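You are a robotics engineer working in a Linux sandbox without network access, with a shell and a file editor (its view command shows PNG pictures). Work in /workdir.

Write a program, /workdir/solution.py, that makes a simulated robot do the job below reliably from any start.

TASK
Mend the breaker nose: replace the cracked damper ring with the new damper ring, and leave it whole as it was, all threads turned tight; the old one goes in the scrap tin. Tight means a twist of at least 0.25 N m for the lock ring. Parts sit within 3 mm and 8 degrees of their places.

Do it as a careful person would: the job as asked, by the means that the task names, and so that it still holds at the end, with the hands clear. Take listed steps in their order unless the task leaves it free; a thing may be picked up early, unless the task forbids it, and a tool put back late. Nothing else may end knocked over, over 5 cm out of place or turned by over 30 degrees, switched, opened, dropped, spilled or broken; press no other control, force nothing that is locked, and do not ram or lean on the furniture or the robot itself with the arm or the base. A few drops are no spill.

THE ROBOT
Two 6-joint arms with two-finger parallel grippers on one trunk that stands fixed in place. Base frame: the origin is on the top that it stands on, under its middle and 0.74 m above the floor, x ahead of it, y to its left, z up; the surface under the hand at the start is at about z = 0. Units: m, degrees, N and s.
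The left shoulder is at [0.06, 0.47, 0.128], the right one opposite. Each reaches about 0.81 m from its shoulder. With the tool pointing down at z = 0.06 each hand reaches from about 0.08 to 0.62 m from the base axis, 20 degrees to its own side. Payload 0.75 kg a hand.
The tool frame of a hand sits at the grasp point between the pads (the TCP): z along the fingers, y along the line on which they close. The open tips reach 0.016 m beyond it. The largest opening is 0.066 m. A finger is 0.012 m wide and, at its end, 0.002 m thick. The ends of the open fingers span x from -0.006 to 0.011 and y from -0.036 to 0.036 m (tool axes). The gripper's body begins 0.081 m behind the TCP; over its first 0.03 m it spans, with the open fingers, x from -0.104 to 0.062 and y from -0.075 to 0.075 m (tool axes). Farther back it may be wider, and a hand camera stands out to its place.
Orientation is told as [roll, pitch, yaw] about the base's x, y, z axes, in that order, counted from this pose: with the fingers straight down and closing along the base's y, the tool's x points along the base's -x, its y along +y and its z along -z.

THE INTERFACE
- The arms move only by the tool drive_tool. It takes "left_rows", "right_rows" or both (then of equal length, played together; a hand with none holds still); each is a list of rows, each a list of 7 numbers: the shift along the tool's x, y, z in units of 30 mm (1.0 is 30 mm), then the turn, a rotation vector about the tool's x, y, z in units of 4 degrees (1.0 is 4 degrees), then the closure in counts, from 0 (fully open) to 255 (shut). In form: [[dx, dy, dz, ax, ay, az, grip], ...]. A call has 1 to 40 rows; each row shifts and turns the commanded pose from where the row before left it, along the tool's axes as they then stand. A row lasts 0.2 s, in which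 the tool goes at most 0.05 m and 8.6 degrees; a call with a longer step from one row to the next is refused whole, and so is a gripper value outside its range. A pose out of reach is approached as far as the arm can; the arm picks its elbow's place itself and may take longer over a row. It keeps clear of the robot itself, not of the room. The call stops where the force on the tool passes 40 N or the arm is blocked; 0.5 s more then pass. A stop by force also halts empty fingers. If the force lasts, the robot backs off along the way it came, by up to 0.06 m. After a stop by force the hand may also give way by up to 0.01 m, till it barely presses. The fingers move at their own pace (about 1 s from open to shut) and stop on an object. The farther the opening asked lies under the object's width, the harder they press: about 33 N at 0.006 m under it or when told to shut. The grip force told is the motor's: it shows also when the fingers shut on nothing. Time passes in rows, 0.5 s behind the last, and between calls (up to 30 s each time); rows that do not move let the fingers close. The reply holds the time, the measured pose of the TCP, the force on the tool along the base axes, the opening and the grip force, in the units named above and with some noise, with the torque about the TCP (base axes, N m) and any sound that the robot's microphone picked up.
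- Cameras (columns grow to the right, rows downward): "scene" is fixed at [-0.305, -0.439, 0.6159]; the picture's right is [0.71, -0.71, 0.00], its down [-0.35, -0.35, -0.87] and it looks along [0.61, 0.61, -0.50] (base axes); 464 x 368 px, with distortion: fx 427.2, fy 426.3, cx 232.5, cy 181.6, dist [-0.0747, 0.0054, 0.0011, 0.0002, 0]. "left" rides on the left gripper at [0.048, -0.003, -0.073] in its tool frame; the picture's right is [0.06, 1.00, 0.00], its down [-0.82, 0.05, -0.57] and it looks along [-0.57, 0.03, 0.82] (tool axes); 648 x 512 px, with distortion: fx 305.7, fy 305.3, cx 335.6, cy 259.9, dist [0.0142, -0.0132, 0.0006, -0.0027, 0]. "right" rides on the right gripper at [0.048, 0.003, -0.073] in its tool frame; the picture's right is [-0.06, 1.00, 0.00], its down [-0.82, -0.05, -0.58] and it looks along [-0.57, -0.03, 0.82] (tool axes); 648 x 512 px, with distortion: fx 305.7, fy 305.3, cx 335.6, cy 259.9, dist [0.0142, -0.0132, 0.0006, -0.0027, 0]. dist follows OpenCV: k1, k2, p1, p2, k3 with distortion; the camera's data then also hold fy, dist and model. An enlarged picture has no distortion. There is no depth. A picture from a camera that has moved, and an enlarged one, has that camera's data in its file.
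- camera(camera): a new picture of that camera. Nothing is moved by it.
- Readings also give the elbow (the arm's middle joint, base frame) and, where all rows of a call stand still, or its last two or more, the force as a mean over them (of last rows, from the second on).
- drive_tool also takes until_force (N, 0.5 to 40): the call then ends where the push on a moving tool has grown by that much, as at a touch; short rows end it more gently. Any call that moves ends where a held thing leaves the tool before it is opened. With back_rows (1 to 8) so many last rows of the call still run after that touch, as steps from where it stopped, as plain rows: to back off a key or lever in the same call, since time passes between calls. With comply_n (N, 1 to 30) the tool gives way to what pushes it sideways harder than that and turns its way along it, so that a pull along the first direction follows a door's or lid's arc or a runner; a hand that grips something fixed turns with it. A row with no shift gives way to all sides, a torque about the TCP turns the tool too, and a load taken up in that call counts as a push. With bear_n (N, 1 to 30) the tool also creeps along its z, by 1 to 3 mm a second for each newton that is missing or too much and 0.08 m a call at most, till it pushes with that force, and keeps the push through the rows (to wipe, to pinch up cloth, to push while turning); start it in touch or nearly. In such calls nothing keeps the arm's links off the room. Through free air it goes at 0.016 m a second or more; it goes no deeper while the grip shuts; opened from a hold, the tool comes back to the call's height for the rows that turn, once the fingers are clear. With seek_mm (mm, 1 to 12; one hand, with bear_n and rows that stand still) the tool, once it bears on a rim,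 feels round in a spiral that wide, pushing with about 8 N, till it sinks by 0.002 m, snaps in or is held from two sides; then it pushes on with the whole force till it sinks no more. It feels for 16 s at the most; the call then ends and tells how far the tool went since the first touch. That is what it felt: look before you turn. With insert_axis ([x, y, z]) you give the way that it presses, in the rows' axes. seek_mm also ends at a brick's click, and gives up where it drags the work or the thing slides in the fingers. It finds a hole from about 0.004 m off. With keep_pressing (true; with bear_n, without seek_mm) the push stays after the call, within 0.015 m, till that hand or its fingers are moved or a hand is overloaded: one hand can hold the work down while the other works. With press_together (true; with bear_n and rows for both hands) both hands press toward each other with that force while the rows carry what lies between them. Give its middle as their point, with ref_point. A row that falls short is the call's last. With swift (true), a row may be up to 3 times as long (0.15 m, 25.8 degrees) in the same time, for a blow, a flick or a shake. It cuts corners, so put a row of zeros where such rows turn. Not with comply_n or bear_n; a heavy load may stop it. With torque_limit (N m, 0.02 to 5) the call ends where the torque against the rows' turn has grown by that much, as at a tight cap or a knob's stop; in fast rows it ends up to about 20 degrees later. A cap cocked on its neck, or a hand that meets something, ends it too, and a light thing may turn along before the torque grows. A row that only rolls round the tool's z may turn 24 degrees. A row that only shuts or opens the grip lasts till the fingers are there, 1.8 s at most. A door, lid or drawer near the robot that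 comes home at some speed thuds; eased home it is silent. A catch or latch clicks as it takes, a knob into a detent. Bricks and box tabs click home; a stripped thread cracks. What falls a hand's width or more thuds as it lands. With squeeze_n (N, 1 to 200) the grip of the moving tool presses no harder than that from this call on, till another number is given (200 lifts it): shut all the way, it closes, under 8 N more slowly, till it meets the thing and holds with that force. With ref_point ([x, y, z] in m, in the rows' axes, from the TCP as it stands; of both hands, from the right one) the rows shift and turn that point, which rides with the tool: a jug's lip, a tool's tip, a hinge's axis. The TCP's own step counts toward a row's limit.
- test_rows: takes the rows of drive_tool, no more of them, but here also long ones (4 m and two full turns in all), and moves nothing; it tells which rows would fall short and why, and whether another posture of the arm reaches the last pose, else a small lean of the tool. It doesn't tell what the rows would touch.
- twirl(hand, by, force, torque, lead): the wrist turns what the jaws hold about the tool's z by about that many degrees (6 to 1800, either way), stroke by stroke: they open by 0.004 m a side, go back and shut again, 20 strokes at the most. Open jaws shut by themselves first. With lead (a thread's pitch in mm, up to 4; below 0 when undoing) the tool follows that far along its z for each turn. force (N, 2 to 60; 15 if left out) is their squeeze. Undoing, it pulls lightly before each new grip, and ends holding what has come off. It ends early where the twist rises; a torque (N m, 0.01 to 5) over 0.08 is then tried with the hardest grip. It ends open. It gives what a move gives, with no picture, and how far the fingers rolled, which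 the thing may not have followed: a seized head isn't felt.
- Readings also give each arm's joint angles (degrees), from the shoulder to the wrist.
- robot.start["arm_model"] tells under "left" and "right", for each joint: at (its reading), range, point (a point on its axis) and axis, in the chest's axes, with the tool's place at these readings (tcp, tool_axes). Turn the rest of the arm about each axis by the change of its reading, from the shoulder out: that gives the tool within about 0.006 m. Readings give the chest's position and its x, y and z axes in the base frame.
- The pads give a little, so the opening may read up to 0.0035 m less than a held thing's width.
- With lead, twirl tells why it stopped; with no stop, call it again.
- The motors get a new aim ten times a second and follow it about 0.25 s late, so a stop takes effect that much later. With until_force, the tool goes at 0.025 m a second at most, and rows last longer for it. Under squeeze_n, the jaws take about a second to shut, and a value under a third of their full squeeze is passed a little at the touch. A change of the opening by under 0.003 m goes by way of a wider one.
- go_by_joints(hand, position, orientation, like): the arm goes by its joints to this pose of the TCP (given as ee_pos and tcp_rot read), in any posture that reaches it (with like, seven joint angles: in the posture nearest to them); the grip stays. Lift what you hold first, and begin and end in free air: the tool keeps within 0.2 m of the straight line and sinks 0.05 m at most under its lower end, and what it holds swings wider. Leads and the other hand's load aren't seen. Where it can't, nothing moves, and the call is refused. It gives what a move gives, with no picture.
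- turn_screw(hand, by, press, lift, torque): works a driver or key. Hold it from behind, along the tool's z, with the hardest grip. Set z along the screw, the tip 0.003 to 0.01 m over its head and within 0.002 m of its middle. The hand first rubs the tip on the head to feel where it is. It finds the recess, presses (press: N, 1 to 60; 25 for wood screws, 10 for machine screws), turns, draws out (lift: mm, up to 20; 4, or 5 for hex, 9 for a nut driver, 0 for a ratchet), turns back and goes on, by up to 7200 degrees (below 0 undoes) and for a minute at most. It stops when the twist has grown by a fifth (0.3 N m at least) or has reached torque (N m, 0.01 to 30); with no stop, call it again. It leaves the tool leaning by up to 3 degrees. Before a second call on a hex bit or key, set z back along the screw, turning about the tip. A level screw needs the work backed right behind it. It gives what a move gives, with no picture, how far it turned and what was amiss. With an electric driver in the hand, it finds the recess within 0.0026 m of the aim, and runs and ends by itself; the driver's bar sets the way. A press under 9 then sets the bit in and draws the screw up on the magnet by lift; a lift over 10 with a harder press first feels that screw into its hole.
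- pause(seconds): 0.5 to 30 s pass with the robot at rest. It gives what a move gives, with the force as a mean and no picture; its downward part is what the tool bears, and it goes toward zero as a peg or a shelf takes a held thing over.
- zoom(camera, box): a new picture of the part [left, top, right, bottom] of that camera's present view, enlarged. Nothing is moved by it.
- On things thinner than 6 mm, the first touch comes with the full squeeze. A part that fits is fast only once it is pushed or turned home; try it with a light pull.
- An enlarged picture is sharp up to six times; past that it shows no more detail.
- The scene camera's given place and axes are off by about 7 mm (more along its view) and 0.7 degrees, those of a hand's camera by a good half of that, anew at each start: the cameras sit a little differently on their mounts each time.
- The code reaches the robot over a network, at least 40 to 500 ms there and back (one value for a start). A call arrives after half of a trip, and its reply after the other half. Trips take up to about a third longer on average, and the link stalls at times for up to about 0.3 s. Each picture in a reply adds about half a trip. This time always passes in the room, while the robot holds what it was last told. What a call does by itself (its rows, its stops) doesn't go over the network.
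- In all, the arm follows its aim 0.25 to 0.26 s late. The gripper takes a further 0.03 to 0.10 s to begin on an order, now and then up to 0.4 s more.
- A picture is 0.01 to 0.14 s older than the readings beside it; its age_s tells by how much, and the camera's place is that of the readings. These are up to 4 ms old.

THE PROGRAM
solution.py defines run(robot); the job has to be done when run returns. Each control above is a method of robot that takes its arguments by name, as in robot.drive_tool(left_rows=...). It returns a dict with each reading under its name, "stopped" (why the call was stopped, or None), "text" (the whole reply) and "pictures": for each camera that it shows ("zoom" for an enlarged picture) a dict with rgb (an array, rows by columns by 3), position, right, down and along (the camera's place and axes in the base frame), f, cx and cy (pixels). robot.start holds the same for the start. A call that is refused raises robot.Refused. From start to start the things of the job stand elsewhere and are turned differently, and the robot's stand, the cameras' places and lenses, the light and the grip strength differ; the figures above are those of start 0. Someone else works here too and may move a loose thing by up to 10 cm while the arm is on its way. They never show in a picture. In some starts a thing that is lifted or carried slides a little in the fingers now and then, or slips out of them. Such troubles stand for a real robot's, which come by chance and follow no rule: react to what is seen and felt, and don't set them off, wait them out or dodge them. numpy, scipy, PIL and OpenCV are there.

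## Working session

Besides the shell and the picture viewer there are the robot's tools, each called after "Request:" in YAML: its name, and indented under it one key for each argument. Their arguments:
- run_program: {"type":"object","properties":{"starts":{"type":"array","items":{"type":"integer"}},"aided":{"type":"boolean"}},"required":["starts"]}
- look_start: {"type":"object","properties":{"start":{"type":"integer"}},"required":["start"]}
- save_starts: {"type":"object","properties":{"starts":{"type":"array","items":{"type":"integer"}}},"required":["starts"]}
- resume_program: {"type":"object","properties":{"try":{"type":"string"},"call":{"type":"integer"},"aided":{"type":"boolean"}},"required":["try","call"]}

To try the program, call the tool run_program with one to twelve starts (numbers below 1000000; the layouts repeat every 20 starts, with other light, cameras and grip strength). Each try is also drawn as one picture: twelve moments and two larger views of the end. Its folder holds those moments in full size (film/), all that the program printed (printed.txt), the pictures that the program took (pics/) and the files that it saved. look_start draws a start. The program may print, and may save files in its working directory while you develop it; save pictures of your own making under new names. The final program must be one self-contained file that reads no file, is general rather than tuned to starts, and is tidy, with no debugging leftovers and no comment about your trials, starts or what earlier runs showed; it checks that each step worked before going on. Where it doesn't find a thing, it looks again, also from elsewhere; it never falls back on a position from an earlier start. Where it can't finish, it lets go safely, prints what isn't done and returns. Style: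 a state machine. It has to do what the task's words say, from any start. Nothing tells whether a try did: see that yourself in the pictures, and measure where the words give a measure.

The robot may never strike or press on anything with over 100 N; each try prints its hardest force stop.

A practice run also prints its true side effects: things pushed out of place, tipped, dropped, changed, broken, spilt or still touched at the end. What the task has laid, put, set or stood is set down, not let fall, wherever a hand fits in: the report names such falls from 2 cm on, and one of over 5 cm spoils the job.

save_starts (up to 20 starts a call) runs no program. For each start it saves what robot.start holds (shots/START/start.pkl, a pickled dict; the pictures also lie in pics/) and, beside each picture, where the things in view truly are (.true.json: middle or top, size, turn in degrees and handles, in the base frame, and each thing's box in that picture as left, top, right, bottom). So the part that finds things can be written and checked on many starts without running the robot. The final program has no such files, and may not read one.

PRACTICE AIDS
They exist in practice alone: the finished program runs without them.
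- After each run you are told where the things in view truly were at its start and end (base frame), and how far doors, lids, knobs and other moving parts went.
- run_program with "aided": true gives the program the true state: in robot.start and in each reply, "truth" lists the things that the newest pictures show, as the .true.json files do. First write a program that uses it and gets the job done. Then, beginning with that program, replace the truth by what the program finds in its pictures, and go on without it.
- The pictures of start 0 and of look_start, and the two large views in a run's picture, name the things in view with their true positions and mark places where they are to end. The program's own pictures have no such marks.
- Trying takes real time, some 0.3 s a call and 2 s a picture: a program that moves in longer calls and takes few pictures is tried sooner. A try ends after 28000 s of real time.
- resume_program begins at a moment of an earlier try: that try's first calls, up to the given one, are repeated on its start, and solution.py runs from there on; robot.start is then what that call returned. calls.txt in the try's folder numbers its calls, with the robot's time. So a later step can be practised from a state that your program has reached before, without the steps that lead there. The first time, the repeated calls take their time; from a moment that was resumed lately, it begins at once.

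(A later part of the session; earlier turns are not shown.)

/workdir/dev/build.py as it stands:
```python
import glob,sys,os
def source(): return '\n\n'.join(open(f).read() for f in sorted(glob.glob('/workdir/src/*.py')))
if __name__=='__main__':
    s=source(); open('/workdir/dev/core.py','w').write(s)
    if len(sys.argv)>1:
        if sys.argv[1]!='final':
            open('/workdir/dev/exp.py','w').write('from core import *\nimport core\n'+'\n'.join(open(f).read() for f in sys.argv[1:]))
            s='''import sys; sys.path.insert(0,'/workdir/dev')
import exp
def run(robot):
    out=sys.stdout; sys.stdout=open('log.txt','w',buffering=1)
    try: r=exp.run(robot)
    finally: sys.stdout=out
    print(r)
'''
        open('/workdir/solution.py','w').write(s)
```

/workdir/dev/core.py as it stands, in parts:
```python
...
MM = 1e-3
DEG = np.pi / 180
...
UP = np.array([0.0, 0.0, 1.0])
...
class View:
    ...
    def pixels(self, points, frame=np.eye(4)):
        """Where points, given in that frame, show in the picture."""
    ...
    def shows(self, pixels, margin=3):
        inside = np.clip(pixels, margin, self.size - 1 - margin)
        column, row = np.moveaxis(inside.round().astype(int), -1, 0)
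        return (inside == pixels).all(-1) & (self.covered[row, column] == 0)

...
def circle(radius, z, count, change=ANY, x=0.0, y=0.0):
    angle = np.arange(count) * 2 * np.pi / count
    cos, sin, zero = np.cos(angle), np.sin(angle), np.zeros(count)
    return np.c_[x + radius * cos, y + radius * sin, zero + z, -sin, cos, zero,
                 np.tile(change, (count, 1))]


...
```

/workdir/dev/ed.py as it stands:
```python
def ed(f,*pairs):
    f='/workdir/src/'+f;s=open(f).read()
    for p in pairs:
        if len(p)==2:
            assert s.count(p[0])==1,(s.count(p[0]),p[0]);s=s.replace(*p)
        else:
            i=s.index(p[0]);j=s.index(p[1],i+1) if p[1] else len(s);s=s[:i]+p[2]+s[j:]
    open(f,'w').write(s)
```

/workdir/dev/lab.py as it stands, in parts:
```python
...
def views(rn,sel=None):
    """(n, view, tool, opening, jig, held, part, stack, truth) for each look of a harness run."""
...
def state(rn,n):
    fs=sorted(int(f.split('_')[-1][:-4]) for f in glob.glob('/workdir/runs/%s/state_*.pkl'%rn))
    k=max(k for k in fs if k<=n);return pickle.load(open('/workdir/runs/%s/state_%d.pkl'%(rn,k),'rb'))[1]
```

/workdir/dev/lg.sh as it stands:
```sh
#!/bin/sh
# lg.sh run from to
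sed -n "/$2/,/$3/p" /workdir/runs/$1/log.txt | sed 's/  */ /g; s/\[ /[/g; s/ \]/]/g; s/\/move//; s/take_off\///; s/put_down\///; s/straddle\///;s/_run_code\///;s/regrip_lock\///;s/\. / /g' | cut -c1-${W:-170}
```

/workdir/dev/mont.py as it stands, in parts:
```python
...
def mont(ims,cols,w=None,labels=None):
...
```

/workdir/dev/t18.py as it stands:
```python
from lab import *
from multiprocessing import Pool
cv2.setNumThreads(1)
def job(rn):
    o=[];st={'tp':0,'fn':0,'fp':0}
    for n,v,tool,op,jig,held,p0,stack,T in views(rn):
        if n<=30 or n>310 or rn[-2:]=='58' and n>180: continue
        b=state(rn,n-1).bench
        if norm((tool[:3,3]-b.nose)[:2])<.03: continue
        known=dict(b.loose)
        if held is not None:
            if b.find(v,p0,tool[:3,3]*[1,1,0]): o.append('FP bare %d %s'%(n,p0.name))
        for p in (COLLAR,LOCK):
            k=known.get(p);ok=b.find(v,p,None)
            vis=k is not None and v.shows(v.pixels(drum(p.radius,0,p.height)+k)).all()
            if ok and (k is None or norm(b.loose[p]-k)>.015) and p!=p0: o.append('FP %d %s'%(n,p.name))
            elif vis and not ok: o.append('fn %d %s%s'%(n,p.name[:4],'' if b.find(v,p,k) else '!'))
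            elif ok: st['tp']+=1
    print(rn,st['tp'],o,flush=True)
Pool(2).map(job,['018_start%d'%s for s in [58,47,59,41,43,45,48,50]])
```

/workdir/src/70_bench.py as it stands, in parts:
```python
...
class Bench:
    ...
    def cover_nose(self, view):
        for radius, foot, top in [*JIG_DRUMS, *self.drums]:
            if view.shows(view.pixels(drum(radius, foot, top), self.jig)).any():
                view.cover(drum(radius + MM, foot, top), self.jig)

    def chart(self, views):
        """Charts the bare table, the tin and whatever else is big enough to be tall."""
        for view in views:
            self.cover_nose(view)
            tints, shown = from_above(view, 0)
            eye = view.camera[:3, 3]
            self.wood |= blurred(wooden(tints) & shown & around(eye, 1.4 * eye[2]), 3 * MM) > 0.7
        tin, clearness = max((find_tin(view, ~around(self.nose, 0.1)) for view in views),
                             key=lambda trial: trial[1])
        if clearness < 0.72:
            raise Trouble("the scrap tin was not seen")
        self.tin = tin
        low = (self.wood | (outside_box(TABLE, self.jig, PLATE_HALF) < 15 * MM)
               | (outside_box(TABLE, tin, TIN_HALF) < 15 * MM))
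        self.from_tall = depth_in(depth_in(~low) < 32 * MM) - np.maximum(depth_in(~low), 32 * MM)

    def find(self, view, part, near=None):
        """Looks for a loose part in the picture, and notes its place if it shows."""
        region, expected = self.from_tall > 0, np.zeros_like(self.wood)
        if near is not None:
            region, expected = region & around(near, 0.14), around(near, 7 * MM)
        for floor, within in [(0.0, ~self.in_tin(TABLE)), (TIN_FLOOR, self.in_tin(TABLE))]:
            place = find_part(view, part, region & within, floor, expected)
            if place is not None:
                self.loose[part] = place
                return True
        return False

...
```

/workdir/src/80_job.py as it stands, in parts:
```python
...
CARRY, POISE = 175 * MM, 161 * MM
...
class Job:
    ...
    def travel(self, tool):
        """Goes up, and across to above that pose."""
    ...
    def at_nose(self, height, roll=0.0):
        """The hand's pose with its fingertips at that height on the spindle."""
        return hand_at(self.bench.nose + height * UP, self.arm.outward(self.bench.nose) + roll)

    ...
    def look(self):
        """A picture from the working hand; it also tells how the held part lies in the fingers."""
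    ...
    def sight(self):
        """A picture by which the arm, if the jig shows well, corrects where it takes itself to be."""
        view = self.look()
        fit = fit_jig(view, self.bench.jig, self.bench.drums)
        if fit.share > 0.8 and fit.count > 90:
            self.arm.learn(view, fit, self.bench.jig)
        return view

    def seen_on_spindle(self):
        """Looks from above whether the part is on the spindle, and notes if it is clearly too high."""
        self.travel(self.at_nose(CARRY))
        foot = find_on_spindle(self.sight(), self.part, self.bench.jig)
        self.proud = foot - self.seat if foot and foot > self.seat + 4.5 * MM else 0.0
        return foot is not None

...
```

View /workdir/v/a.png

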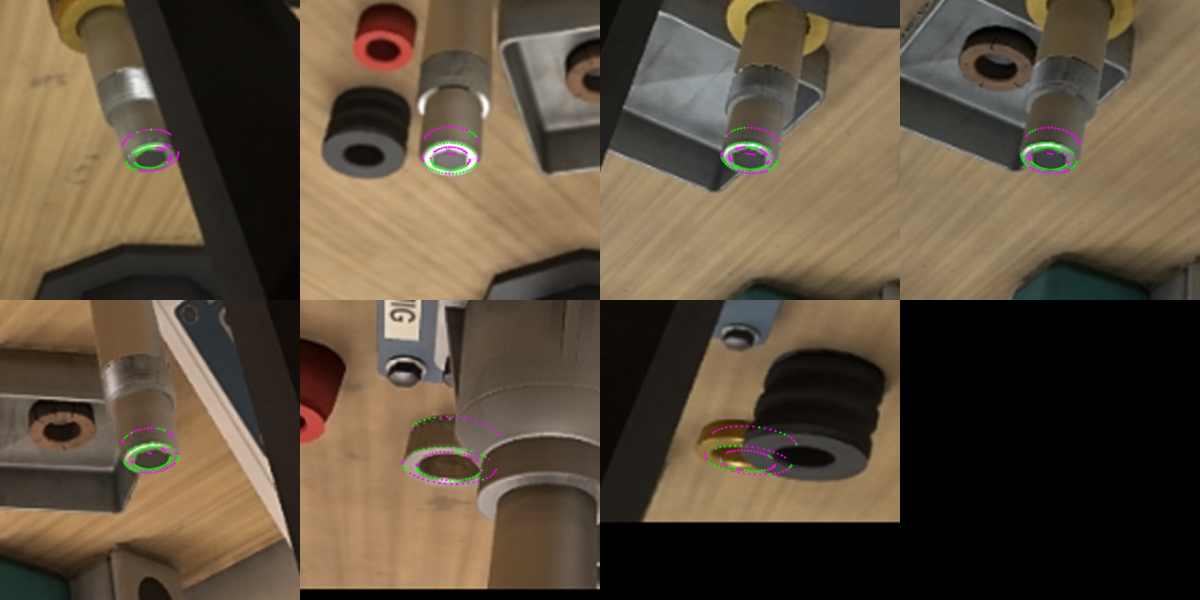

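```bash
cd /workdir/dev; python3 - <<'EOF'
from ed import ed
ed('70_bench.py',
('''        region, expected = self.from_tall > 0,''','''        self.cover_nose(view)
        region, expected = self.from_tall > 0,'''))
ed('80_job.py',
('''                view = self.look()
                self.bench.cover_nose(view)
                if self.bench.find(view, self.part):''','''                if self.bench.find(self.look(), self.part):'''),
('''        self.travel(self.at_nose(CARRY))
        foot =''','''        self.travel(self.at_nose(CARRY, (0, 0, 50, -50)[self.troubles % 4] * DEG))
        foot ='''))
EOF
cd ..; python3 dev/build.py dev/j.py; cd dev; python3 t18.py
```

```text
018_start47 16 []
018_start58 15 []
018_start59 10 []
018_start41 16 []
018_start43 8 []
018_start45 14 []
018_start48 14 ['fn 155 thru!']
018_start50 14 []
```

Request:
run_program:
  starts: [58,60,62,64,66,69,70,72,76,77,78,79]
  aided: true

```text
start 58: the program ran to its end; ended at 536 s after 302 calls; force stops 0; side effects: none; picture: runs/019_start58/film.png
truly, at the start (base frame, m): new damper ring middle [0.114, -0.018, 0.007], turned 36.0 degrees; thrust collar middle [0.235, -0.01, 0.084], turned -90.0 degrees; grip sleeve middle [0.235, -0.01, 0.105], turned -90.0 degrees; lock ring middle [0.235, -0.01, 0.127], turned -90.0 degrees; dust cap middle [0.235, -0.01, 0.145], turned -90.0 degrees; cracked damper ring middle [0.235, -0.01, 0.073], turned -90.0 degrees; scrap tin top [0.174, -0.243, 0.004], turned -123.0 degrees; scrap tin middle [0.174, -0.243, 0.018], turned -123.0 degrees; breaker leaflet middle [0.481, 0.038, 0.133], turned -85.0 degrees; demolition breaker middle [0.489, -0.424, 0.04], turned -90.0 degrees
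truly, at the end (base frame, m): new damper ring middle [0.235, -0.01, 0.073], turned 22.0 degrees; thrust collar middle [0.235, -0.01, 0.084], turned -90.0 degrees; grip sleeve middle [0.235, -0.01, 0.105], turned -90.0 degrees; lock ring middle [0.235, -0.01, 0.127], turned -1.0 degrees; dust cap middle [0.235, -0.01, 0.145], turned -90.0 degrees; cracked damper ring middle [0.175, -0.245, 0.011], turned -16.0 degrees; scrap tin top [0.174, -0.243, 0.004], turned -123.0 degrees; demolition breaker middle [0.489, -0.424, 0.04], turned -90.0 degrees; scrap tin middle [0.174, -0.243, 0.018], turned -123.0 degrees; breaker leaflet middle [0.481, 0.038, 0.133], turned -85.0 degrees
calls 302 t 536 real 646 []

start 60: the program ran to its end; ended at 545 s after 287 calls; force stops 0; side effects: none; picture: runs/019_start60/film.png
truly, at the start (base frame, m): new damper ring middle [0.289, 0.136, 0.007], turned 169.0 degrees; thrust collar middle [0.285, 0.04, 0.084], turned -90.0 degrees; grip sleeve middle [0.285, 0.04, 0.105], turned -90.0 degrees; lock ring middle [0.285, 0.04, 0.127], turned -90.0 degrees; dust cap middle [0.285, 0.04, 0.145], turned -90.0 degrees; cracked damper ring middle [0.285, 0.04, 0.073], turned -90.0 degrees; scrap tin top [0.175, -0.059, 0.004], turned -86.0 degrees; scrap tin middle [0.175, -0.059, 0.018], turned -86.0 degrees; breaker leaflet middle [0.532, 0.169, 0.133], turned -88.0 degrees
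truly, at the end (base frame, m): new damper ring middle [0.285, 0.04, 0.073], turned 32.0 degrees; thrust collar middle [0.285, 0.04, 0.084], turned -90.0 degrees; grip sleeve middle [0.285, 0.04, 0.105], turned -90.0 degrees; lock ring middle [0.285, 0.04, 0.127], turned 17.0 degrees; dust cap middle [0.285, 0.04, 0.145], turned -81.0 degrees; cracked damper ring middle [0.174, -0.06, 0.011], turned -55.0 degrees; scrap tin top [0.175, -0.059, 0.004], turned -86.0 degrees; breaker leaflet middle [0.532, 0.169, 0.133], turned -88.0 degrees; demolition breaker middle [0.539, -0.374, 0.04], turned -90.0 degrees
calls 287 t 545 real 649 []

start 62: the program ran to its end; ended at 551 s after 304 calls; force stops 0; side effects: none; picture: runs/019_start62/film.png
truly, at the start (base frame, m): new damper ring middle [0.277, 0.255, 0.007], turned -21.0 degrees; thrust collar middle [0.235, 0.04, 0.084], turned -90.0 degrees; grip sleeve middle [0.235, 0.04, 0.105], turned -90.0 degrees; lock ring middle [0.235, 0.04, 0.127], turned -90.0 degrees; dust cap middle [0.235, 0.04, 0.145], turned -90.0 degrees; cracked damper ring middle [0.235, 0.04, 0.073], turned -90.0 degrees; scrap tin top [0.151, -0.134, 0.004], turned -91.0 degrees; breaker leaflet middle [0.469, 0.06, 0.133], turned -91.0 degrees; scrap tin middle [0.151, -0.134, 0.018], turned -91.0 degrees; demolition breaker middle [0.489, -0.374, 0.04], turned -90.0 degrees
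truly, at the end (base frame, m): new damper ring middle [0.235, 0.04, 0.073], turned -24.0 degrees; thrust collar middle [0.235, 0.04, 0.084], turned -90.0 degrees; grip sleeve middle [0.235, 0.04, 0.105], turned -90.0 degrees; lock ring middle [0.235, 0.04, 0.127], turned 15.0 degrees; dust cap middle [0.235, 0.04, 0.145], turned -91.0 degrees; cracked damper ring middle [0.151, -0.134, 0.011], turned -155.0 degrees; scrap tin top [0.151, -0.133, 0.004], turned -91.0 degrees; demolition breaker middle [0.489, -0.374, 0.04], turned -90.0 degrees; breaker leaflet middle [0.469, 0.06, 0.133], turned -91.0 degrees; scrap tin middle [0.151, -0.133, 0.018], turned -91.0 degrees
calls 304 t 550 real 658 []

start 64: the program ran to its end; ended at 694 s after 321 calls; force stops 0; side effects: none; picture: runs/019_start64/film.png
truly, at the start (base frame, m): new damper ring middle [0.266, 0.086, 0.007], turned -176.0 degrees; thrust collar middle [0.235, -0.01, 0.084], turned -90.0 degrees; grip sleeve middle [0.235, -0.01, 0.105], turned -90.0 degrees; lock ring middle [0.235, -0.01, 0.127], turned -90.0 degrees; dust cap middle [0.235, -0.01, 0.145], turned -90.0 degrees; cracked damper ring middle [0.235, -0.01, 0.073], turned -90.0 degrees; scrap tin top [0.193, -0.207, 0.004], turned -88.0 degrees; breaker leaflet middle [0.496, 0.092, 0.133], turned -86.0 degrees; scrap tin middle [0.193, -0.207, 0.018], turned -88.0 degrees; demolition breaker middle [0.489, -0.424, 0.04], turned -90.0 degrees
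truly, at the end (base frame, m): new damper ring middle [0.235, -0.01, 0.073], turned 36.0 degrees; thrust collar middle [0.235, -0.01, 0.084], turned 41.0 degrees; grip sleeve middle [0.235, -0.01, 0.105], turned -88.0 degrees; lock ring middle [0.235, -0.01, 0.127], turned 5.0 degrees; dust cap middle [0.235, -0.01, 0.145], turned -90.0 degrees; cracked damper ring middle [0.196, -0.208, 0.011], turned -126.0 degrees; demolition breaker middle [0.489, -0.424, 0.04], turned -90.0 degrees; breaker leaflet middle [0.496, 0.092, 0.133], turned -86.0 degrees; scrap tin middle [0.193, -0.206, 0.018], turned -88.0 degrees
calls 321 t 694 real 827 ['175 collar PICK_UP: the fingers missed the thrust collar']

start 66: the program ran to its end; ended at 644 s after 319 calls; force stops 0; side effects: none; picture: runs/019_start66/film.png
truly, at the start (base frame, m): new damper ring middle [0.211, 0.12, 0.007], turned -54.0 degrees; grip sleeve middle [0.285, -0.01, 0.105], turned -90.0 degrees; lock ring middle [0.285, -0.01, 0.127], turned -90.0 degrees; dust cap middle [0.285, -0.01, 0.145], turned -90.0 degrees; cracked damper ring middle [0.285, -0.01, 0.073], turned -90.0 degrees; scrap tin top [0.198, -0.217, 0.004], turned -79.0 degrees; breaker leaflet middle [0.498, -0.059, 0.133], turned -100.0 degrees; scrap tin middle [0.198, -0.217, 0.018], turned -79.0 degrees; demolition breaker middle [0.539, -0.424, 0.04], turned -90.0 degrees
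truly, at the end (base frame, m): new damper ring middle [0.285, -0.01, 0.073], turned -52.0 degrees; thrust collar middle [0.285, -0.01, 0.084], turned -80.0 degrees; grip sleeve middle [0.285, -0.01, 0.105], turned -150.0 degrees; lock ring middle [0.285, -0.01, 0.127], turned 13.0 degrees; dust cap middle [0.285, -0.01, 0.145], turned -90.0 degrees; cracked damper ring middle [0.209, -0.218, 0.011], turned -145.0 degrees; scrap tin top [0.199, -0.216, 0.004], turned -79.0 degrees; demolition breaker middle [0.539, -0.424, 0.04], turned -90.0 degrees; scrap tin middle [0.199, -0.216, 0.018], turned -79.0 degrees; breaker leaflet middle [0.498, -0.059, 0.133], turned -100.0 degrees
calls 319 t 644 real 739 []

start 69: the program ran to its end; ended at 620 s after 309 calls; force stops 0; side effects: none; picture: runs/019_start69/film.png
truly, at the start (base frame, m): new damper ring middle [0.303, 0.08, 0.007], turned -21.0 degrees; grip sleeve middle [0.235, -0.01, 0.105], turned -90.0 degrees; lock ring middle [0.235, -0.01, 0.127], turned -90.0 degrees; dust cap middle [0.235, -0.01, 0.145], turned -90.0 degrees; cracked damper ring middle [0.235, -0.01, 0.073], turned -90.0 degrees; scrap tin top [0.184, -0.189, 0.004], turned -127.0 degrees; scrap tin middle [0.184, -0.189, 0.018], turned -127.0 degrees; demolition breaker middle [0.489, -0.424, 0.04], turned -90.0 degrees; breaker leaflet middle [0.482, 0.139, 0.133], turned -94.0 degrees
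truly, at the end (base frame, m): new damper ring middle [0.235, -0.01, 0.073], turned 85.0 degrees; thrust collar middle [0.235, -0.01, 0.084], turned 131.0 degrees; grip sleeve middle [0.235, -0.01, 0.105], turned -100.0 degrees; lock ring middle [0.235, -0.01, 0.127], turned 3.0 degrees; dust cap middle [0.235, -0.01, 0.145], turned -90.0 degrees; cracked damper ring middle [0.188, -0.186, 0.011], turned -12.0 degrees; scrap tin top [0.184, -0.188, 0.004], turned -127.0 degrees; demolition breaker middle [0.489, -0.424, 0.04], turned -90.0 degrees; breaker leaflet middle [0.482, 0.139, 0.133], turned -94.0 degrees; scrap tin middle [0.184, -0.188, 0.018], turned -127.0 degrees
calls 309 t 620 real 731 []

start 70: the program ran to its end; ended at 931 s after 504 calls; force stops 0; side effects: none; picture: runs/019_start70/film.png
truly, at the start (base frame, m): new damper ring middle [0.326, 0.128, 0.007], turned 85.0 degrees; grip sleeve middle [0.335, -0.01, 0.105], turned -90.0 degrees; lock ring middle [0.335, -0.01, 0.127], turned -90.0 degrees; dust cap middle [0.335, -0.01, 0.145], turned -90.0 degrees; cracked damper ring middle [0.335, -0.01, 0.073], turned -90.0 degrees; scrap tin top [0.444, -0.183, 0.004], turned -61.0 degrees; breaker leaflet middle [0.502, 0.149, 0.133], turned -90.0 degrees; scrap tin middle [0.444, -0.183, 0.018], turned -61.0 degrees; extension bar middle [0.035, 0.29, 0.009], turned -94.0 degrees
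truly, at the end (base frame, m): new damper ring middle [0.335, -0.01, 0.073], turned -134.0 degrees; thrust collar middle [0.335, -0.01, 0.084], turned -91.0 degrees; grip sleeve middle [0.335, -0.01, 0.105], turned -91.0 degrees; lock ring middle [0.335, -0.01, 0.127], turned 16.0 degrees; dust cap middle [0.335, -0.01, 0.145], turned -90.0 degrees; cracked damper ring middle [0.443, -0.179, 0.011], turned -123.0 degrees; scrap tin top [0.445, -0.183, 0.004], turned -61.0 degrees; breaker leaflet middle [0.502, 0.149, 0.133], turned -90.0 degrees; scrap tin middle [0.445, -0.183, 0.018], turned -61.0 degrees; demolition breaker middle [0.589, -0.424, 0.04], turned -90.0 degrees
calls 504 t 931 real 1083 ['305 lock SLIDE_ON: the lock ring stops short of its seat and is gripped anew', '325 lock TAKE_OFF: the fingers did not settle round the lock ring', '373 lock SCREW: the fingers did not settle round the lock ring', '391 lock SCREW: the fingers did not settle round the lock ring', '409 lock SCREW: the fingers did not settle round the lock ring', '444 lock SCREW: the fingers did not settle round the lock ring']

start 72: the program ran to its end; ended at 471 s after 234 calls; force stops 0; side effects: none; picture: runs/019_start72/film.png
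truly, at the start (base frame, m): new damper ring middle [0.283, 0.162, 0.007], turned 31.0 degrees; thrust collar middle [0.285, 0.04, 0.084], turned -90.0 degrees; grip sleeve middle [0.285, 0.04, 0.105], turned -90.0 degrees; lock ring middle [0.285, 0.04, 0.127], turned -90.0 degrees; dust cap middle [0.285, 0.04, 0.145], turned -90.0 degrees; cracked damper ring middle [0.285, 0.04, 0.073], turned -90.0 degrees; scrap tin top [0.212, -0.148, 0.004], turned -92.0 degrees; scrap tin middle [0.212, -0.148, 0.018], turned -92.0 degrees; breaker leaflet middle [0.478, 0.076, 0.133], turned -86.0 degrees
truly, at the end (base frame, m): new damper ring middle [0.285, 0.04, 0.073], turned -28.0 degrees; thrust collar middle [0.075, 0.041, 0.005], turned -110.0 degrees; grip sleeve middle [0.186, -0.012, 0.016], turned -173.0 degrees; lock ring middle [0.2, 0.152, 0.006], turned -27.0 degrees; dust cap middle [0.181, 0.074, 0.011], turned 139.0 degrees; cracked damper ring middle [0.211, -0.148, 0.011], turned -31.0 degrees; scrap tin top [0.212, -0.148, 0.004], turned -92.0 degrees; demolition breaker middle [0.539, -0.374, 0.04], turned -90.0 degrees; breaker leaflet middle [0.478, 0.076, 0.133], turned -86.0 degrees; scrap tin middle [0.212, -0.148, 0.018], turned -92.0 degrees
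calls 234 t 471 real 527 ['203 collar CHOOSE: no hand gets at the thrust collar', '205 collar CHOOSE: no hand gets at the thrust collar', '207 collar CHOOSE: no hand gets at the thrust collar', '209 collar CHOOSE: no hand gets at the thrust collar', '211 collar CHOOSE: no hand gets at the thrust collar', '213 collar CHOOSE: no hand gets at the thrust collar', '215 collar CHOOSE: no hand gets at the thrust collar', '217 collar CHOOSE: no hand gets at the thrust collar', '219 collar CHOOSE: no hand gets at the thrust collar', '221 collar CHOOSE: no hand gets at the thrust collar', '223 collar CHOOSE: no hand gets at the thrust collar', '225 collar CHOOSE: no hand gets at the thrust collar', '227 collar CHOOSE: no hand gets at the thrust collar', '229 collar CHOOSE: no hand gets at the thrust collar', '231 collar CHOOSE: no hand gets at the thrust collar']

start 76: the program ran to its end; ended at 619 s after 330 calls; force stops 0; side effects: none; picture: runs/019_start76/film.png
truly, at the start (base frame, m): new damper ring middle [0.295, 0.205, 0.007], turned -72.0 degrees; thrust collar middle [0.285, 0.04, 0.084], turned -90.0 degrees; grip sleeve middle [0.285, 0.04, 0.105], turned -90.0 degrees; lock ring middle [0.285, 0.04, 0.127], turned -90.0 degrees; dust cap middle [0.285, 0.04, 0.145], turned -90.0 degrees; cracked damper ring middle [0.285, 0.04, 0.073], turned -90.0 degrees; scrap tin top [0.233, -0.143, 0.004], turned -64.0 degrees; scrap tin middle [0.233, -0.143, 0.018], turned -64.0 degrees; breaker leaflet middle [0.491, 0.0, 0.133], turned -87.0 degrees
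truly, at the end (base frame, m): new damper ring middle [0.285, 0.04, 0.073], turned -95.0 degrees; thrust collar middle [0.285, 0.04, 0.084], turned -90.0 degrees; grip sleeve middle [0.285, 0.04, 0.105], turned -89.0 degrees; lock ring middle [0.285, 0.04, 0.127], turned 11.0 degrees; dust cap middle [0.285, 0.04, 0.145], turned -90.0 degrees; cracked damper ring middle [0.232, -0.143, 0.011], turned -5.0 degrees; scrap tin top [0.233, -0.143, 0.004], turned -64.0 degrees; demolition breaker middle [0.539, -0.374, 0.04], turned -90.0 degrees; scrap tin middle [0.233, -0.143, 0.018], turned -64.0 degrees; breaker leaflet middle [0.491, 0.0, 0.133], turned -87.0 degrees
calls 330 t 619 real 744 []

start 77: the program ran to its end; ended at 590 s after 327 calls; force stops 0; side effects: none; picture: runs/019_start77/film.png
truly, at the start (base frame, m): new damper ring middle [0.113, 0.086, 0.007], turned -110.0 degrees; grip sleeve middle [0.235, -0.01, 0.105], turned -90.0 degrees; lock ring middle [0.235, -0.01, 0.127], turned -90.0 degrees; dust cap middle [0.235, -0.01, 0.145], turned -90.0 degrees; cracked damper ring middle [0.235, -0.01, 0.073], turned -90.0 degrees; scrap tin top [0.182, -0.2, 0.004], turned -102.0 degrees; breaker leaflet middle [0.453, 0.078, 0.133], turned -81.0 degrees; scrap tin middle [0.182, -0.2, 0.018], turned -102.0 degrees
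truly, at the end (base frame, m): new damper ring middle [0.235, -0.01, 0.073], turned -99.0 degrees; thrust collar middle [0.235, -0.01, 0.084], turned 141.0 degrees; grip sleeve middle [0.235, -0.01, 0.105], turned -90.0 degrees; lock ring middle [0.235, -0.01, 0.127], turned 18.0 degrees; dust cap middle [0.037, -0.075, 0.011], turned 69.0 degrees; cracked damper ring middle [0.18, -0.199, 0.011], turned -173.0 degrees; scrap tin top [0.182, -0.199, 0.004], turned -102.0 degrees; demolition breaker middle [0.489, -0.424, 0.04], turned -90.0 degrees; breaker leaflet middle [0.453, 0.078, 0.133], turned -81.0 degrees; scrap tin middle [0.182, -0.199, 0.018], turned -102.0 degrees
calls 327 t 590 real 699 ['296 cap CHOOSE: no hand gets at the dust cap', '298 cap CHOOSE: no hand gets at the dust cap', '300 cap CHOOSE: no hand gets at the dust cap', '302 cap CHOOSE: no hand gets at the dust cap', '304 cap CHOOSE: no hand gets at the dust cap', '306 cap CHOOSE: no hand gets at the dust cap', '308 cap CHOOSE: no hand gets at the dust cap', '310 cap CHOOSE: no hand gets at the dust cap', '312 cap CHOOSE: no hand gets at the dust cap', '314 cap CHOOSE: no hand gets at the dust cap', '316 cap CHOOSE: no hand gets at the dust cap', '318 cap CHOOSE: no hand gets at the dust cap', '320 cap CHOOSE: no hand gets at the dust cap', '322 cap CHOOSE: no hand gets at the dust cap', '324 cap CHOOSE: no hand gets at the dust cap']

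start 78: the program ran to its end; ended at 698 s after 314 calls; force stops 0; side effects: none; picture: runs/019_start78/film.png
truly, at the start (base frame, m): new damper ring middle [0.114, -0.018, 0.007], turned 36.0 degrees; thrust collar middle [0.235, -0.01, 0.084], turned -90.0 degrees; grip sleeve middle [0.235, -0.01, 0.105], turned -90.0 degrees; lock ring middle [0.235, -0.01, 0.127], turned -90.0 degrees; dust cap middle [0.235, -0.01, 0.145], turned -90.0 degrees; cracked damper ring middle [0.235, -0.01, 0.073], turned -90.0 degrees; scrap tin top [0.174, -0.243, 0.004], turned -123.0 degrees; scrap tin middle [0.174, -0.243, 0.018], turned -123.0 degrees; demolition breaker middle [0.489, -0.424, 0.04], turned -90.0 degrees; breaker leaflet middle [0.481, 0.038, 0.133], turned -85.0 degrees
truly, at the end (base frame, m): new damper ring middle [0.235, -0.01, 0.073], turned 22.0 degrees; thrust collar middle [0.235, -0.01, 0.084], turned -90.0 degrees; grip sleeve middle [0.235, -0.01, 0.105], turned -124.0 degrees; lock ring middle [0.235, -0.01, 0.127], turned -14.0 degrees; dust cap middle [0.235, -0.01, 0.145], turned -90.0 degrees; cracked damper ring middle [0.173, -0.246, 0.011], turned -16.0 degrees; scrap tin top [0.174, -0.243, 0.004], turned -123.0 degrees; demolition breaker middle [0.489, -0.424, 0.04], turned -90.0 degrees; scrap tin middle [0.174, -0.243, 0.018], turned -123.0 degrees; breaker leaflet middle [0.481, 0.038, 0.133], turned -85.0 degrees
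calls 314 t 698 real 800 []

start 79: the program ran to its end; ended at 592 s after 325 calls; force stops 0; side effects: none; picture: runs/019_start79/film.png
truly, at the start (base frame, m): new damper ring middle [0.212, -0.129, 0.007], turned -162.0 degrees; grip sleeve middle [0.235, -0.01, 0.105], turned -90.0 degrees; lock ring middle [0.235, -0.01, 0.127], turned -90.0 degrees; dust cap middle [0.235, -0.01, 0.145], turned -90.0 degrees; cracked damper ring middle [0.235, -0.01, 0.073], turned -90.0 degrees; scrap tin top [0.192, -0.255, 0.004], turned -91.0 degrees; scrap tin middle [0.192, -0.255, 0.018], turned -91.0 degrees; demolition breaker middle [0.489, -0.424, 0.04], turned -90.0 degrees; breaker leaflet middle [0.432, 0.112, 0.133], turned -88.0 degrees
truly, at the end (base frame, m): new damper ring middle [0.235, -0.01, 0.073], turned -19.0 degrees; thrust collar middle [0.235, -0.01, 0.084], turned -90.0 degrees; grip sleeve middle [0.235, -0.01, 0.105], turned 123.0 degrees; lock ring middle [0.235, -0.01, 0.127], turned 23.0 degrees; dust cap middle [0.235, -0.01, 0.145], turned -90.0 degrees; cracked damper ring middle [0.191, -0.253, 0.011], turned -160.0 degrees; scrap tin top [0.192, -0.255, 0.004], turned -91.0 degrees; demolition breaker middle [0.489, -0.424, 0.04], turned -90.0 degrees; breaker leaflet middle [0.432, 0.112, 0.133], turned -88.0 degrees; scrap tin middle [0.192, -0.255, 0.018], turned -91.0 degrees
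calls 325 t 592 real 722 []
```

```bash
cd /workdir; dev/lg.sh 019_start72 'PICK_UP collar' 'RECOVER' | head -24; dev/lg.sh 019_start77 'PICK_UP cap' 'RECOVER' | head -24; dev/lg.sh 019_start64 'PICK_UP collar' 'SLIDE_ON' | head -60
```

```text
== 199 PICK_UP collar t 416 real 486
200 l pick_up/travel 9 [-167 77.6 174.6] [0.4 -0.1] j6 5 w 56.2 g 0 [1 -2 1.] -0.02 
201 look
 find collar [-169.3 75.3 -0.3]
202 l pick_up 7 [-170.3 75.6 44.4] [0.2 0.5] j6 5 w 56.2 g 0 [-3 5 -4.] 0.05 
 T collar [-210 1 0.] tilt 0 yaw -110.0
203 look
 find collar [-208.6 -16.7 0.4]
== 203 CHOOSE collar t 422 real 493
CHOOSE: no hand gets at the thrust collar
!! collar CHOOSE: no hand gets at the thrust collar
== 203 RECOVER collar t 422 real 493
== 292 PICK_UP cap t 539 real 651
293 r pick_up/travel 16 [-110.8 -45.8 175.7] [0.2 -0.2] j6 -143 w 47.9 g 0 [-2 -9 -8.] 0.0 
294 look
 find cap [-109.6 -38.5 -0.4]
295 r pick_up 7 [-110.5 -42.9 54.4] [0 -0.1] j6 -143 w 47.9 g 0 [-2 -6 -4.] -0.04 
 T cap [-180 -61 0.] tilt 0 yaw 68.0
296 look
 T cap [-197 -65 0.] tilt 1 yaw 69.0
 find cap [-190.7 -50.5 0.6]
== 296 CHOOSE cap t 545 real 659
CHOOSE: no hand gets at the dust cap
!! cap CHOOSE: no hand gets at the dust cap
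== 296 RECOVER cap t 545 real 659
== 168 PICK_UP collar t 364 real 442
169 l pick_up/travel 17 [-104.4 58.6 174.2] [0.3 0.3] j6 -132 w 56.7 g 0 [-2 9 -7.] 0.03 
170 look
 find collar [-102 54.7 -0.5]
171 l pick_up 7 [-103 56.6 47.9] [0.4 0.] j6 -132 w 56.7 g 0 [-0 8 -3.] -0.01 
172 look
 find collar [-101.7 55.5 0.3]
173 l glide 9 [-101.9 56.6 5.5] [0.4 0.1] j6 -132 w 56.7 g 0 [-1 2 -4.] 0.0 
 T collar [-135 19 0.] tilt 0 yaw -23.0
174 l settle 4 [-102.7 55.8 3.5] [0.2 -0.6] j6 -132 w 56.7 g 0 [-0 -2 -2.] 0.0 
175 l pick_up/pinch/grip 2 [-102.1 57.3 3.5] [0.3 -0.2] j6 -132 w 24.9 g 0 [-1 4 -2.] -0.06 
PICK_UP: the fingers missed the thrust collar
!! collar PICK_UP: the fingers missed the thrust collar
== 175 RECOVER collar t 379 real 456
176 l recover/let_go/grip 2 [-102 57.1 3.8] [0.3 -0.2] j6 -132 w 56.5 g 0 [-0 4 -2.] 0.03 
177 l recover/glide 21 [-102.2 58.2 174.5] [0.4 0.] j6 -132 w 56.5 g 0 [2 -1 0.] 0.01 
== 177 CHOOSE collar t 386 real 461
== 177 PICK_UP collar t 386 real 461
178 l pick_up/travel 8 [-104.6 57.4 173.9] [-0 0.3] j6 -132 w 56.5 g 0 [-0 6 -5.] 0.04 
179 look
 find collar [-136.6 5.3 -0.3]
== 179 CHOOSE collar t 388 real 465
180 l rest/travel 18 [-86.3 162.5 301.6] [0.1 -0.3] j6 6 w 56.5 g 0 [-2 3 -3.] -0.02 
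181 l rest/travel 11 [90.3 329.1 319.1] [-0.6 -0.5] j6 5 w 56.5 g 0 [0 0 -1.] -0.04 
182 r use/travel 10 [-10.9 -168.5 303.5] [0.4 0.9] j6 -1 w 58.4 g 0 [-6 -9 -11.] -0.08 
== 182 PICK_UP collar t 399 real 473
183 r pick_up/travel 18 [-135.8 4.9 169.3] [0.4 -0.5] j6 79 w 56.2 g 0 [-0 -3 -6.] -0.07 
184 look
 find collar [-137.1 4.9 -0.4]
185 r pick_up 7 [-133.9 4.3 45.8] [0.2 -0.3] j6 79 w 56.2 g 0 [2 10 3.] 0.05 
186 look
 find collar [-136.1 5.4 -0.5]
187 r glide 9 [-133.9 3.4 1.5] [0.2 -0.5] j6 79 w 56.2 g 0 [-0 -6 -2.] -0.05 
188 r settle 4 [-133.4 4.8 1.6] [0.1 -0.2] j6 79 w 56.2 g 0 [-0 0 0.] -0.03 
189 r settle 4 [-133.7 6.1 3.1] [0.2 0.] j6 79 w 56.2 g 0 [0 -1 -0.] -0.09 
190 r pick_up/pinch/grip 2 [-133.5 6 3.] [0.2 -0.] j6 79 w 40.3 g 33 [-0 0 0.] -0.02 
191 r pick_up/glide 8 [-133.7 3.4 40.3] [0.1 -0.9] j6 79 w 40.3 g 33 [1 13 -1.] -0.03 foot [-136.3 2.8 36.8] 
 T collar [-135 16 37.] tilt 1 yaw -23.0
== 191 SLIDE_ON collar t 418 real 491
```

View /workdir/runs/019_start77/film.png

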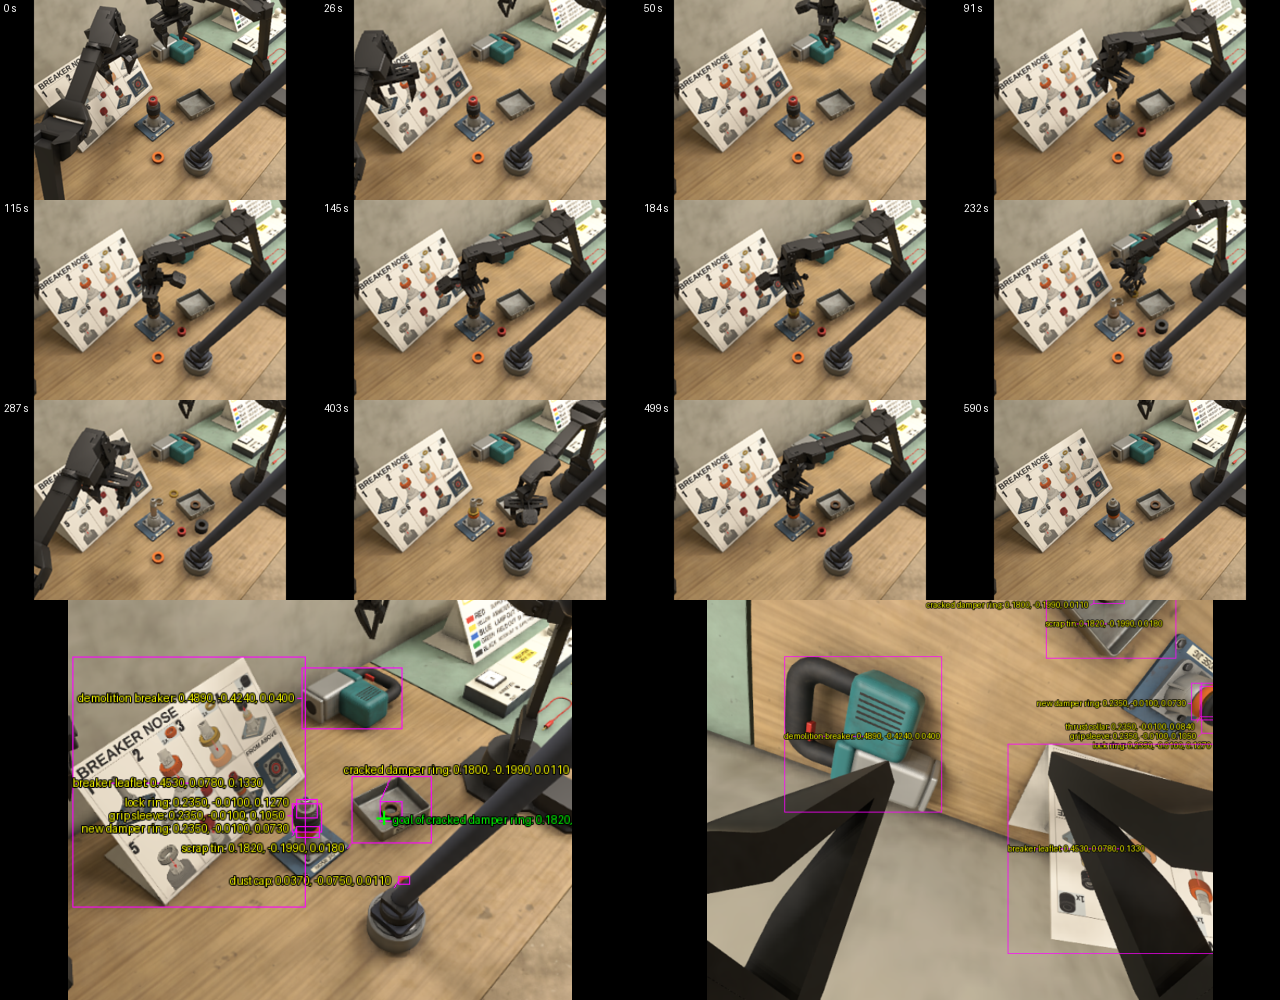

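```bash
cd /workdir/dev; cat > t20.py <<'EOF'
from lab import *
ims=[];lb=[]
for rn in ['019_start77','019_start72','019_start64','019_start78']:
    b=state(rn,100).bench
    for n,v,tool,op,jig,held,p0,stack,T in views(rn):
        if n<8 or 15<n<23: continue
        pts=b.mast*[1,1,0]+np.array([[0,0,0],[0,0,.06],[-.02,0,.1],[-.05,0,.15]])
        if v.shows(v.pixels(pts)).sum()>=3 and (not lb or lb[-1][0]!=rn or n>lb[-1][1]+6):
            im=v.rgb[:,:,::-1].copy()
            for p in v.pixels(b.mast*[1,1,0]+np.array([[0,0,z] for z in np.arange(0,.21,.02)])): cv2.circle(im,tuple(int(x) for x in p),3,(0,255,0),-1)
            ims.append(im);lb.append((rn,n))
print(lb)
cv2.imwrite('../v/a.png',mont(ims[:12],4,450,[f'{a[-2:]}:{b}' for a,b in lb]))
EOF
python3 t20.py
```

```text
[('019_start77', 181), ('019_start77', 207), ('019_start78', 143), ('019_start78', 152), ('019_start78', 232)]
```

View /workdir/v/a.png

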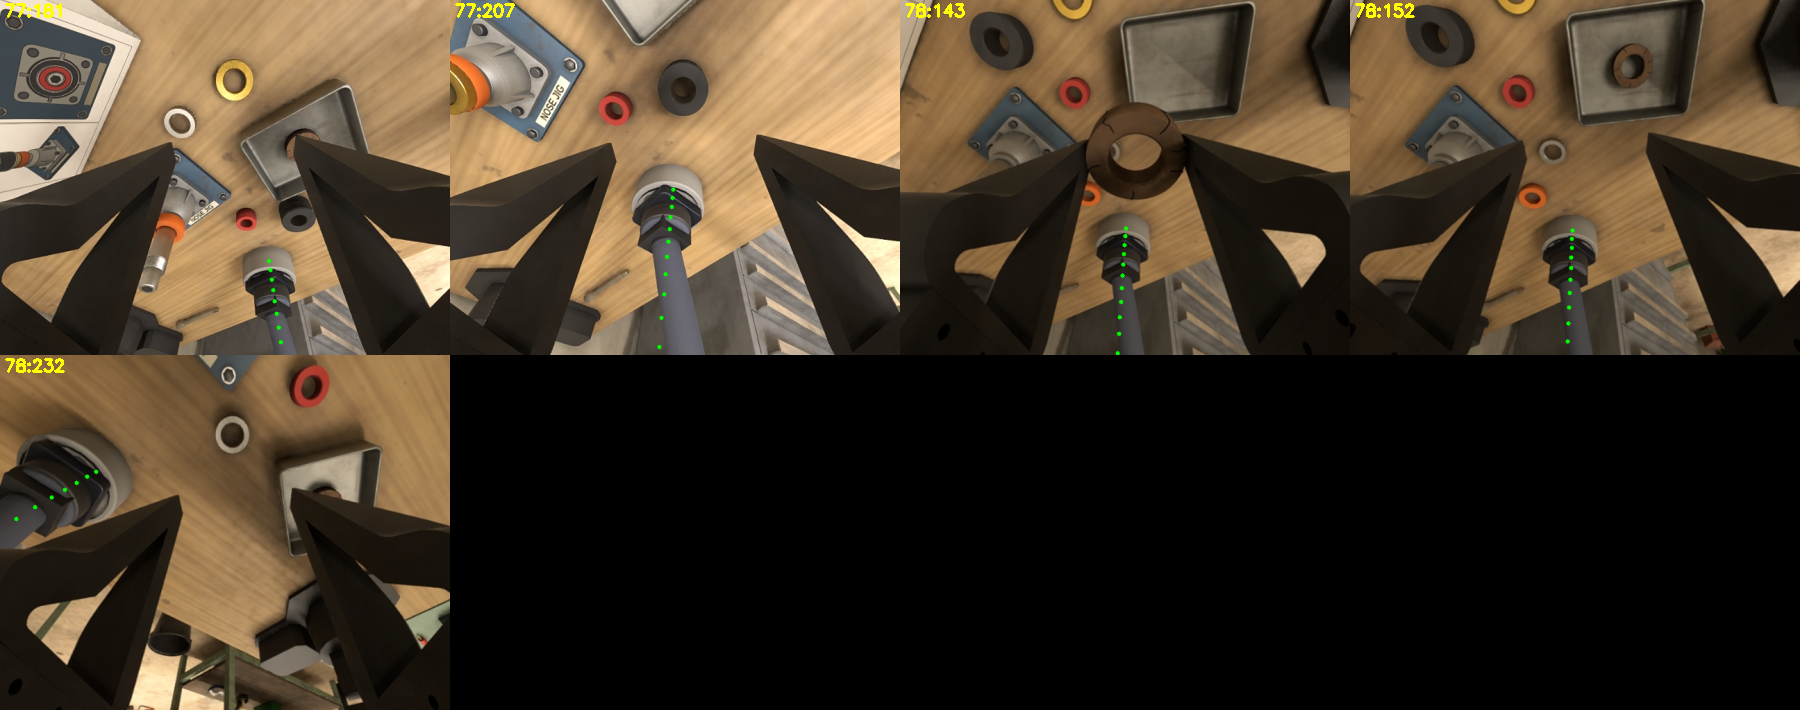

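```bash
cd /workdir; grep -h "stopped\|as far as\|blocked\|itself" runs/015_*/log.txt | grep -v "torque grew\|^!!\|^[A-Z]" | sed 's/  */ /g' | cut -c1-260 | head -20; cd dev; cat > t21.py <<'EOF'
from lab import *
ims=[]
for rn,sel in [('019_start77',[207]),('019_start78',[152,232]),('018_start58',[173,177,130])]:
    b=state(rn,100).bench
    for n,v,tool,op,jig,held,p0,stack,T in views(rn,sel):
        im=cv2.resize(v.rgb[:,:,::-1],None,fx=2,fy=2,interpolation=cv2.INTER_CUBIC)
        im=(255*(im/255.)**.7).astype('u1')
        m=b.mast*[1,1,0]
        for r,z,x in [(42,0,0),(42,30,0),(30,75,0),(16,110,-6),(16,150,-13),(16,200,-22)]:
            for p in v.pixels(circle(r*MM,z*MM,40,x=x*MM)[:,:3]+m): cv2.circle(im,tuple(int(2*x) for x in p),2,(0,255,0),-1)
        c=np.clip(2*v.pixels(m+.07*UP),250,[1296-250,1024-250]).astype(int)
        ims.append(im[c[1]-250:c[1]+250,c[0]-250:c[0]+250])
cv2.imwrite('../v/a.png',mont(ims,3,500))
EOF
python3 t21.py
```

```text
141 r draw_off/glide/move 16 [ -0.3 2.6 140.8] [-0.2 -0. ] j6 -1 w 24.9 g 0 [3. 8. 4.] 0.01 foot [ -0. 0.7 136.9] ['stopped in row 15 (right hand): the held thing left the tool; the commanded pose is now the measured one']
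172 r straddle/settle/move 5 [ 0.4 0.2 80.9] [0.3 0.1] j6 8 w 58.3 g 0 [1. 0. 1.] 0.02 ['stops so far: 1, the hardest at 40 N', 'stopped in row 4 (right hand): the force on the tool passed its limit at 40 N (the readings are from after the']
230 r straddle/glide/move 13 [ -0.8 2.8 137.2] [1.8 4.4] j6 7 w 58.0 g 0 [ -8. -20. -7.] -0.05 ['stops so far: 2, the hardest at 51 N', 'stopped in row 10 (right hand): the force on the tool passed its limit at 51 N (the readings are from after th']
184 l slide_on/travel/move 22 [-194. 57.2 187. ] [ 0.4 -1.2] j6 -27 w 40.9 g 33 [ 2. -0. 2.] 0.13 foot [-192.8 57.4 184.3] ['stops so far: 1, the hardest at 45 N', 'stopped in row 14 (left hand): the force on the tool passed its limit at 45 N (the readings are
12 l _run_code/survey/move 11 [-141.5 153.7 282.6] [-0.2 0.7] j6 77 w 65.9 g 0 [-2. 2. -4.] 0.06 ['the left upper arm leant on something, up to 40 N', 'hardest press of base, trunk or arm so far: 40 N', 'stops so far: 1', 'stopped in row 10 (left hand): the ar
14 l _run_code/survey/move 9 [-133.6 156.2 278.7] [-0.2 1.5] j6 -1 w 65.9 g 0 [ 0. 8. -10.] -0.03 ['the left upper arm leant on something, up to 39 N', 'hardest press of base, trunk or arm so far: 40 N', 'stops so far: 2', 'stopped in row 7 (left hand): the ar
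16 l _run_code/survey/move 5 [-124.1 158.5 275.4] [-0.4 1.9] j6 -1 w 65.9 g 0 [ 0. 6. -9.] -0.04 ['the left upper arm leant on something, up to 41 N', 'hardest press of base, trunk or arm so far: 40 N', 'stops so far: 3', 'stopped in row 3 (left hand): the arm
18 l _run_code/survey/move 5 [-119.8 160.4 272. ] [-0.9 2.2] j6 -1 w 65.9 g 0 [-0. 6. -9.] 0.04 ['the left upper arm leant on something, up to 40 N', 'hardest press of base, trunk or arm so far: 40 N', 'stops so far: 4', 'stopped in row 3 (left hand): the arm 
20 l _run_code/survey/move 5 [-113.2 163. 270.7] [-0.9 2.6] j6 -2 w 65.9 g 0 [ 1. 4. -5.] 0.04 ['the left upper arm leant on something, up to 42 N', 'hardest press of base, trunk or arm so far: 41 N', 'stops so far: 5', 'stopped in row 3 (left hand): the arm w
22 l _run_code/survey/move 5 [-109.7 165.2 267.8] [-1.3 2.9] j6 -2 w 65.9 g 0 [ 1. 4. -6.] -0.02 ['the left upper arm leant on something, up to 40 N', 'hardest press of base, trunk or arm so far: 41 N', 'stops so far: 6', 'stopped in row 3 (left hand): the arm
```

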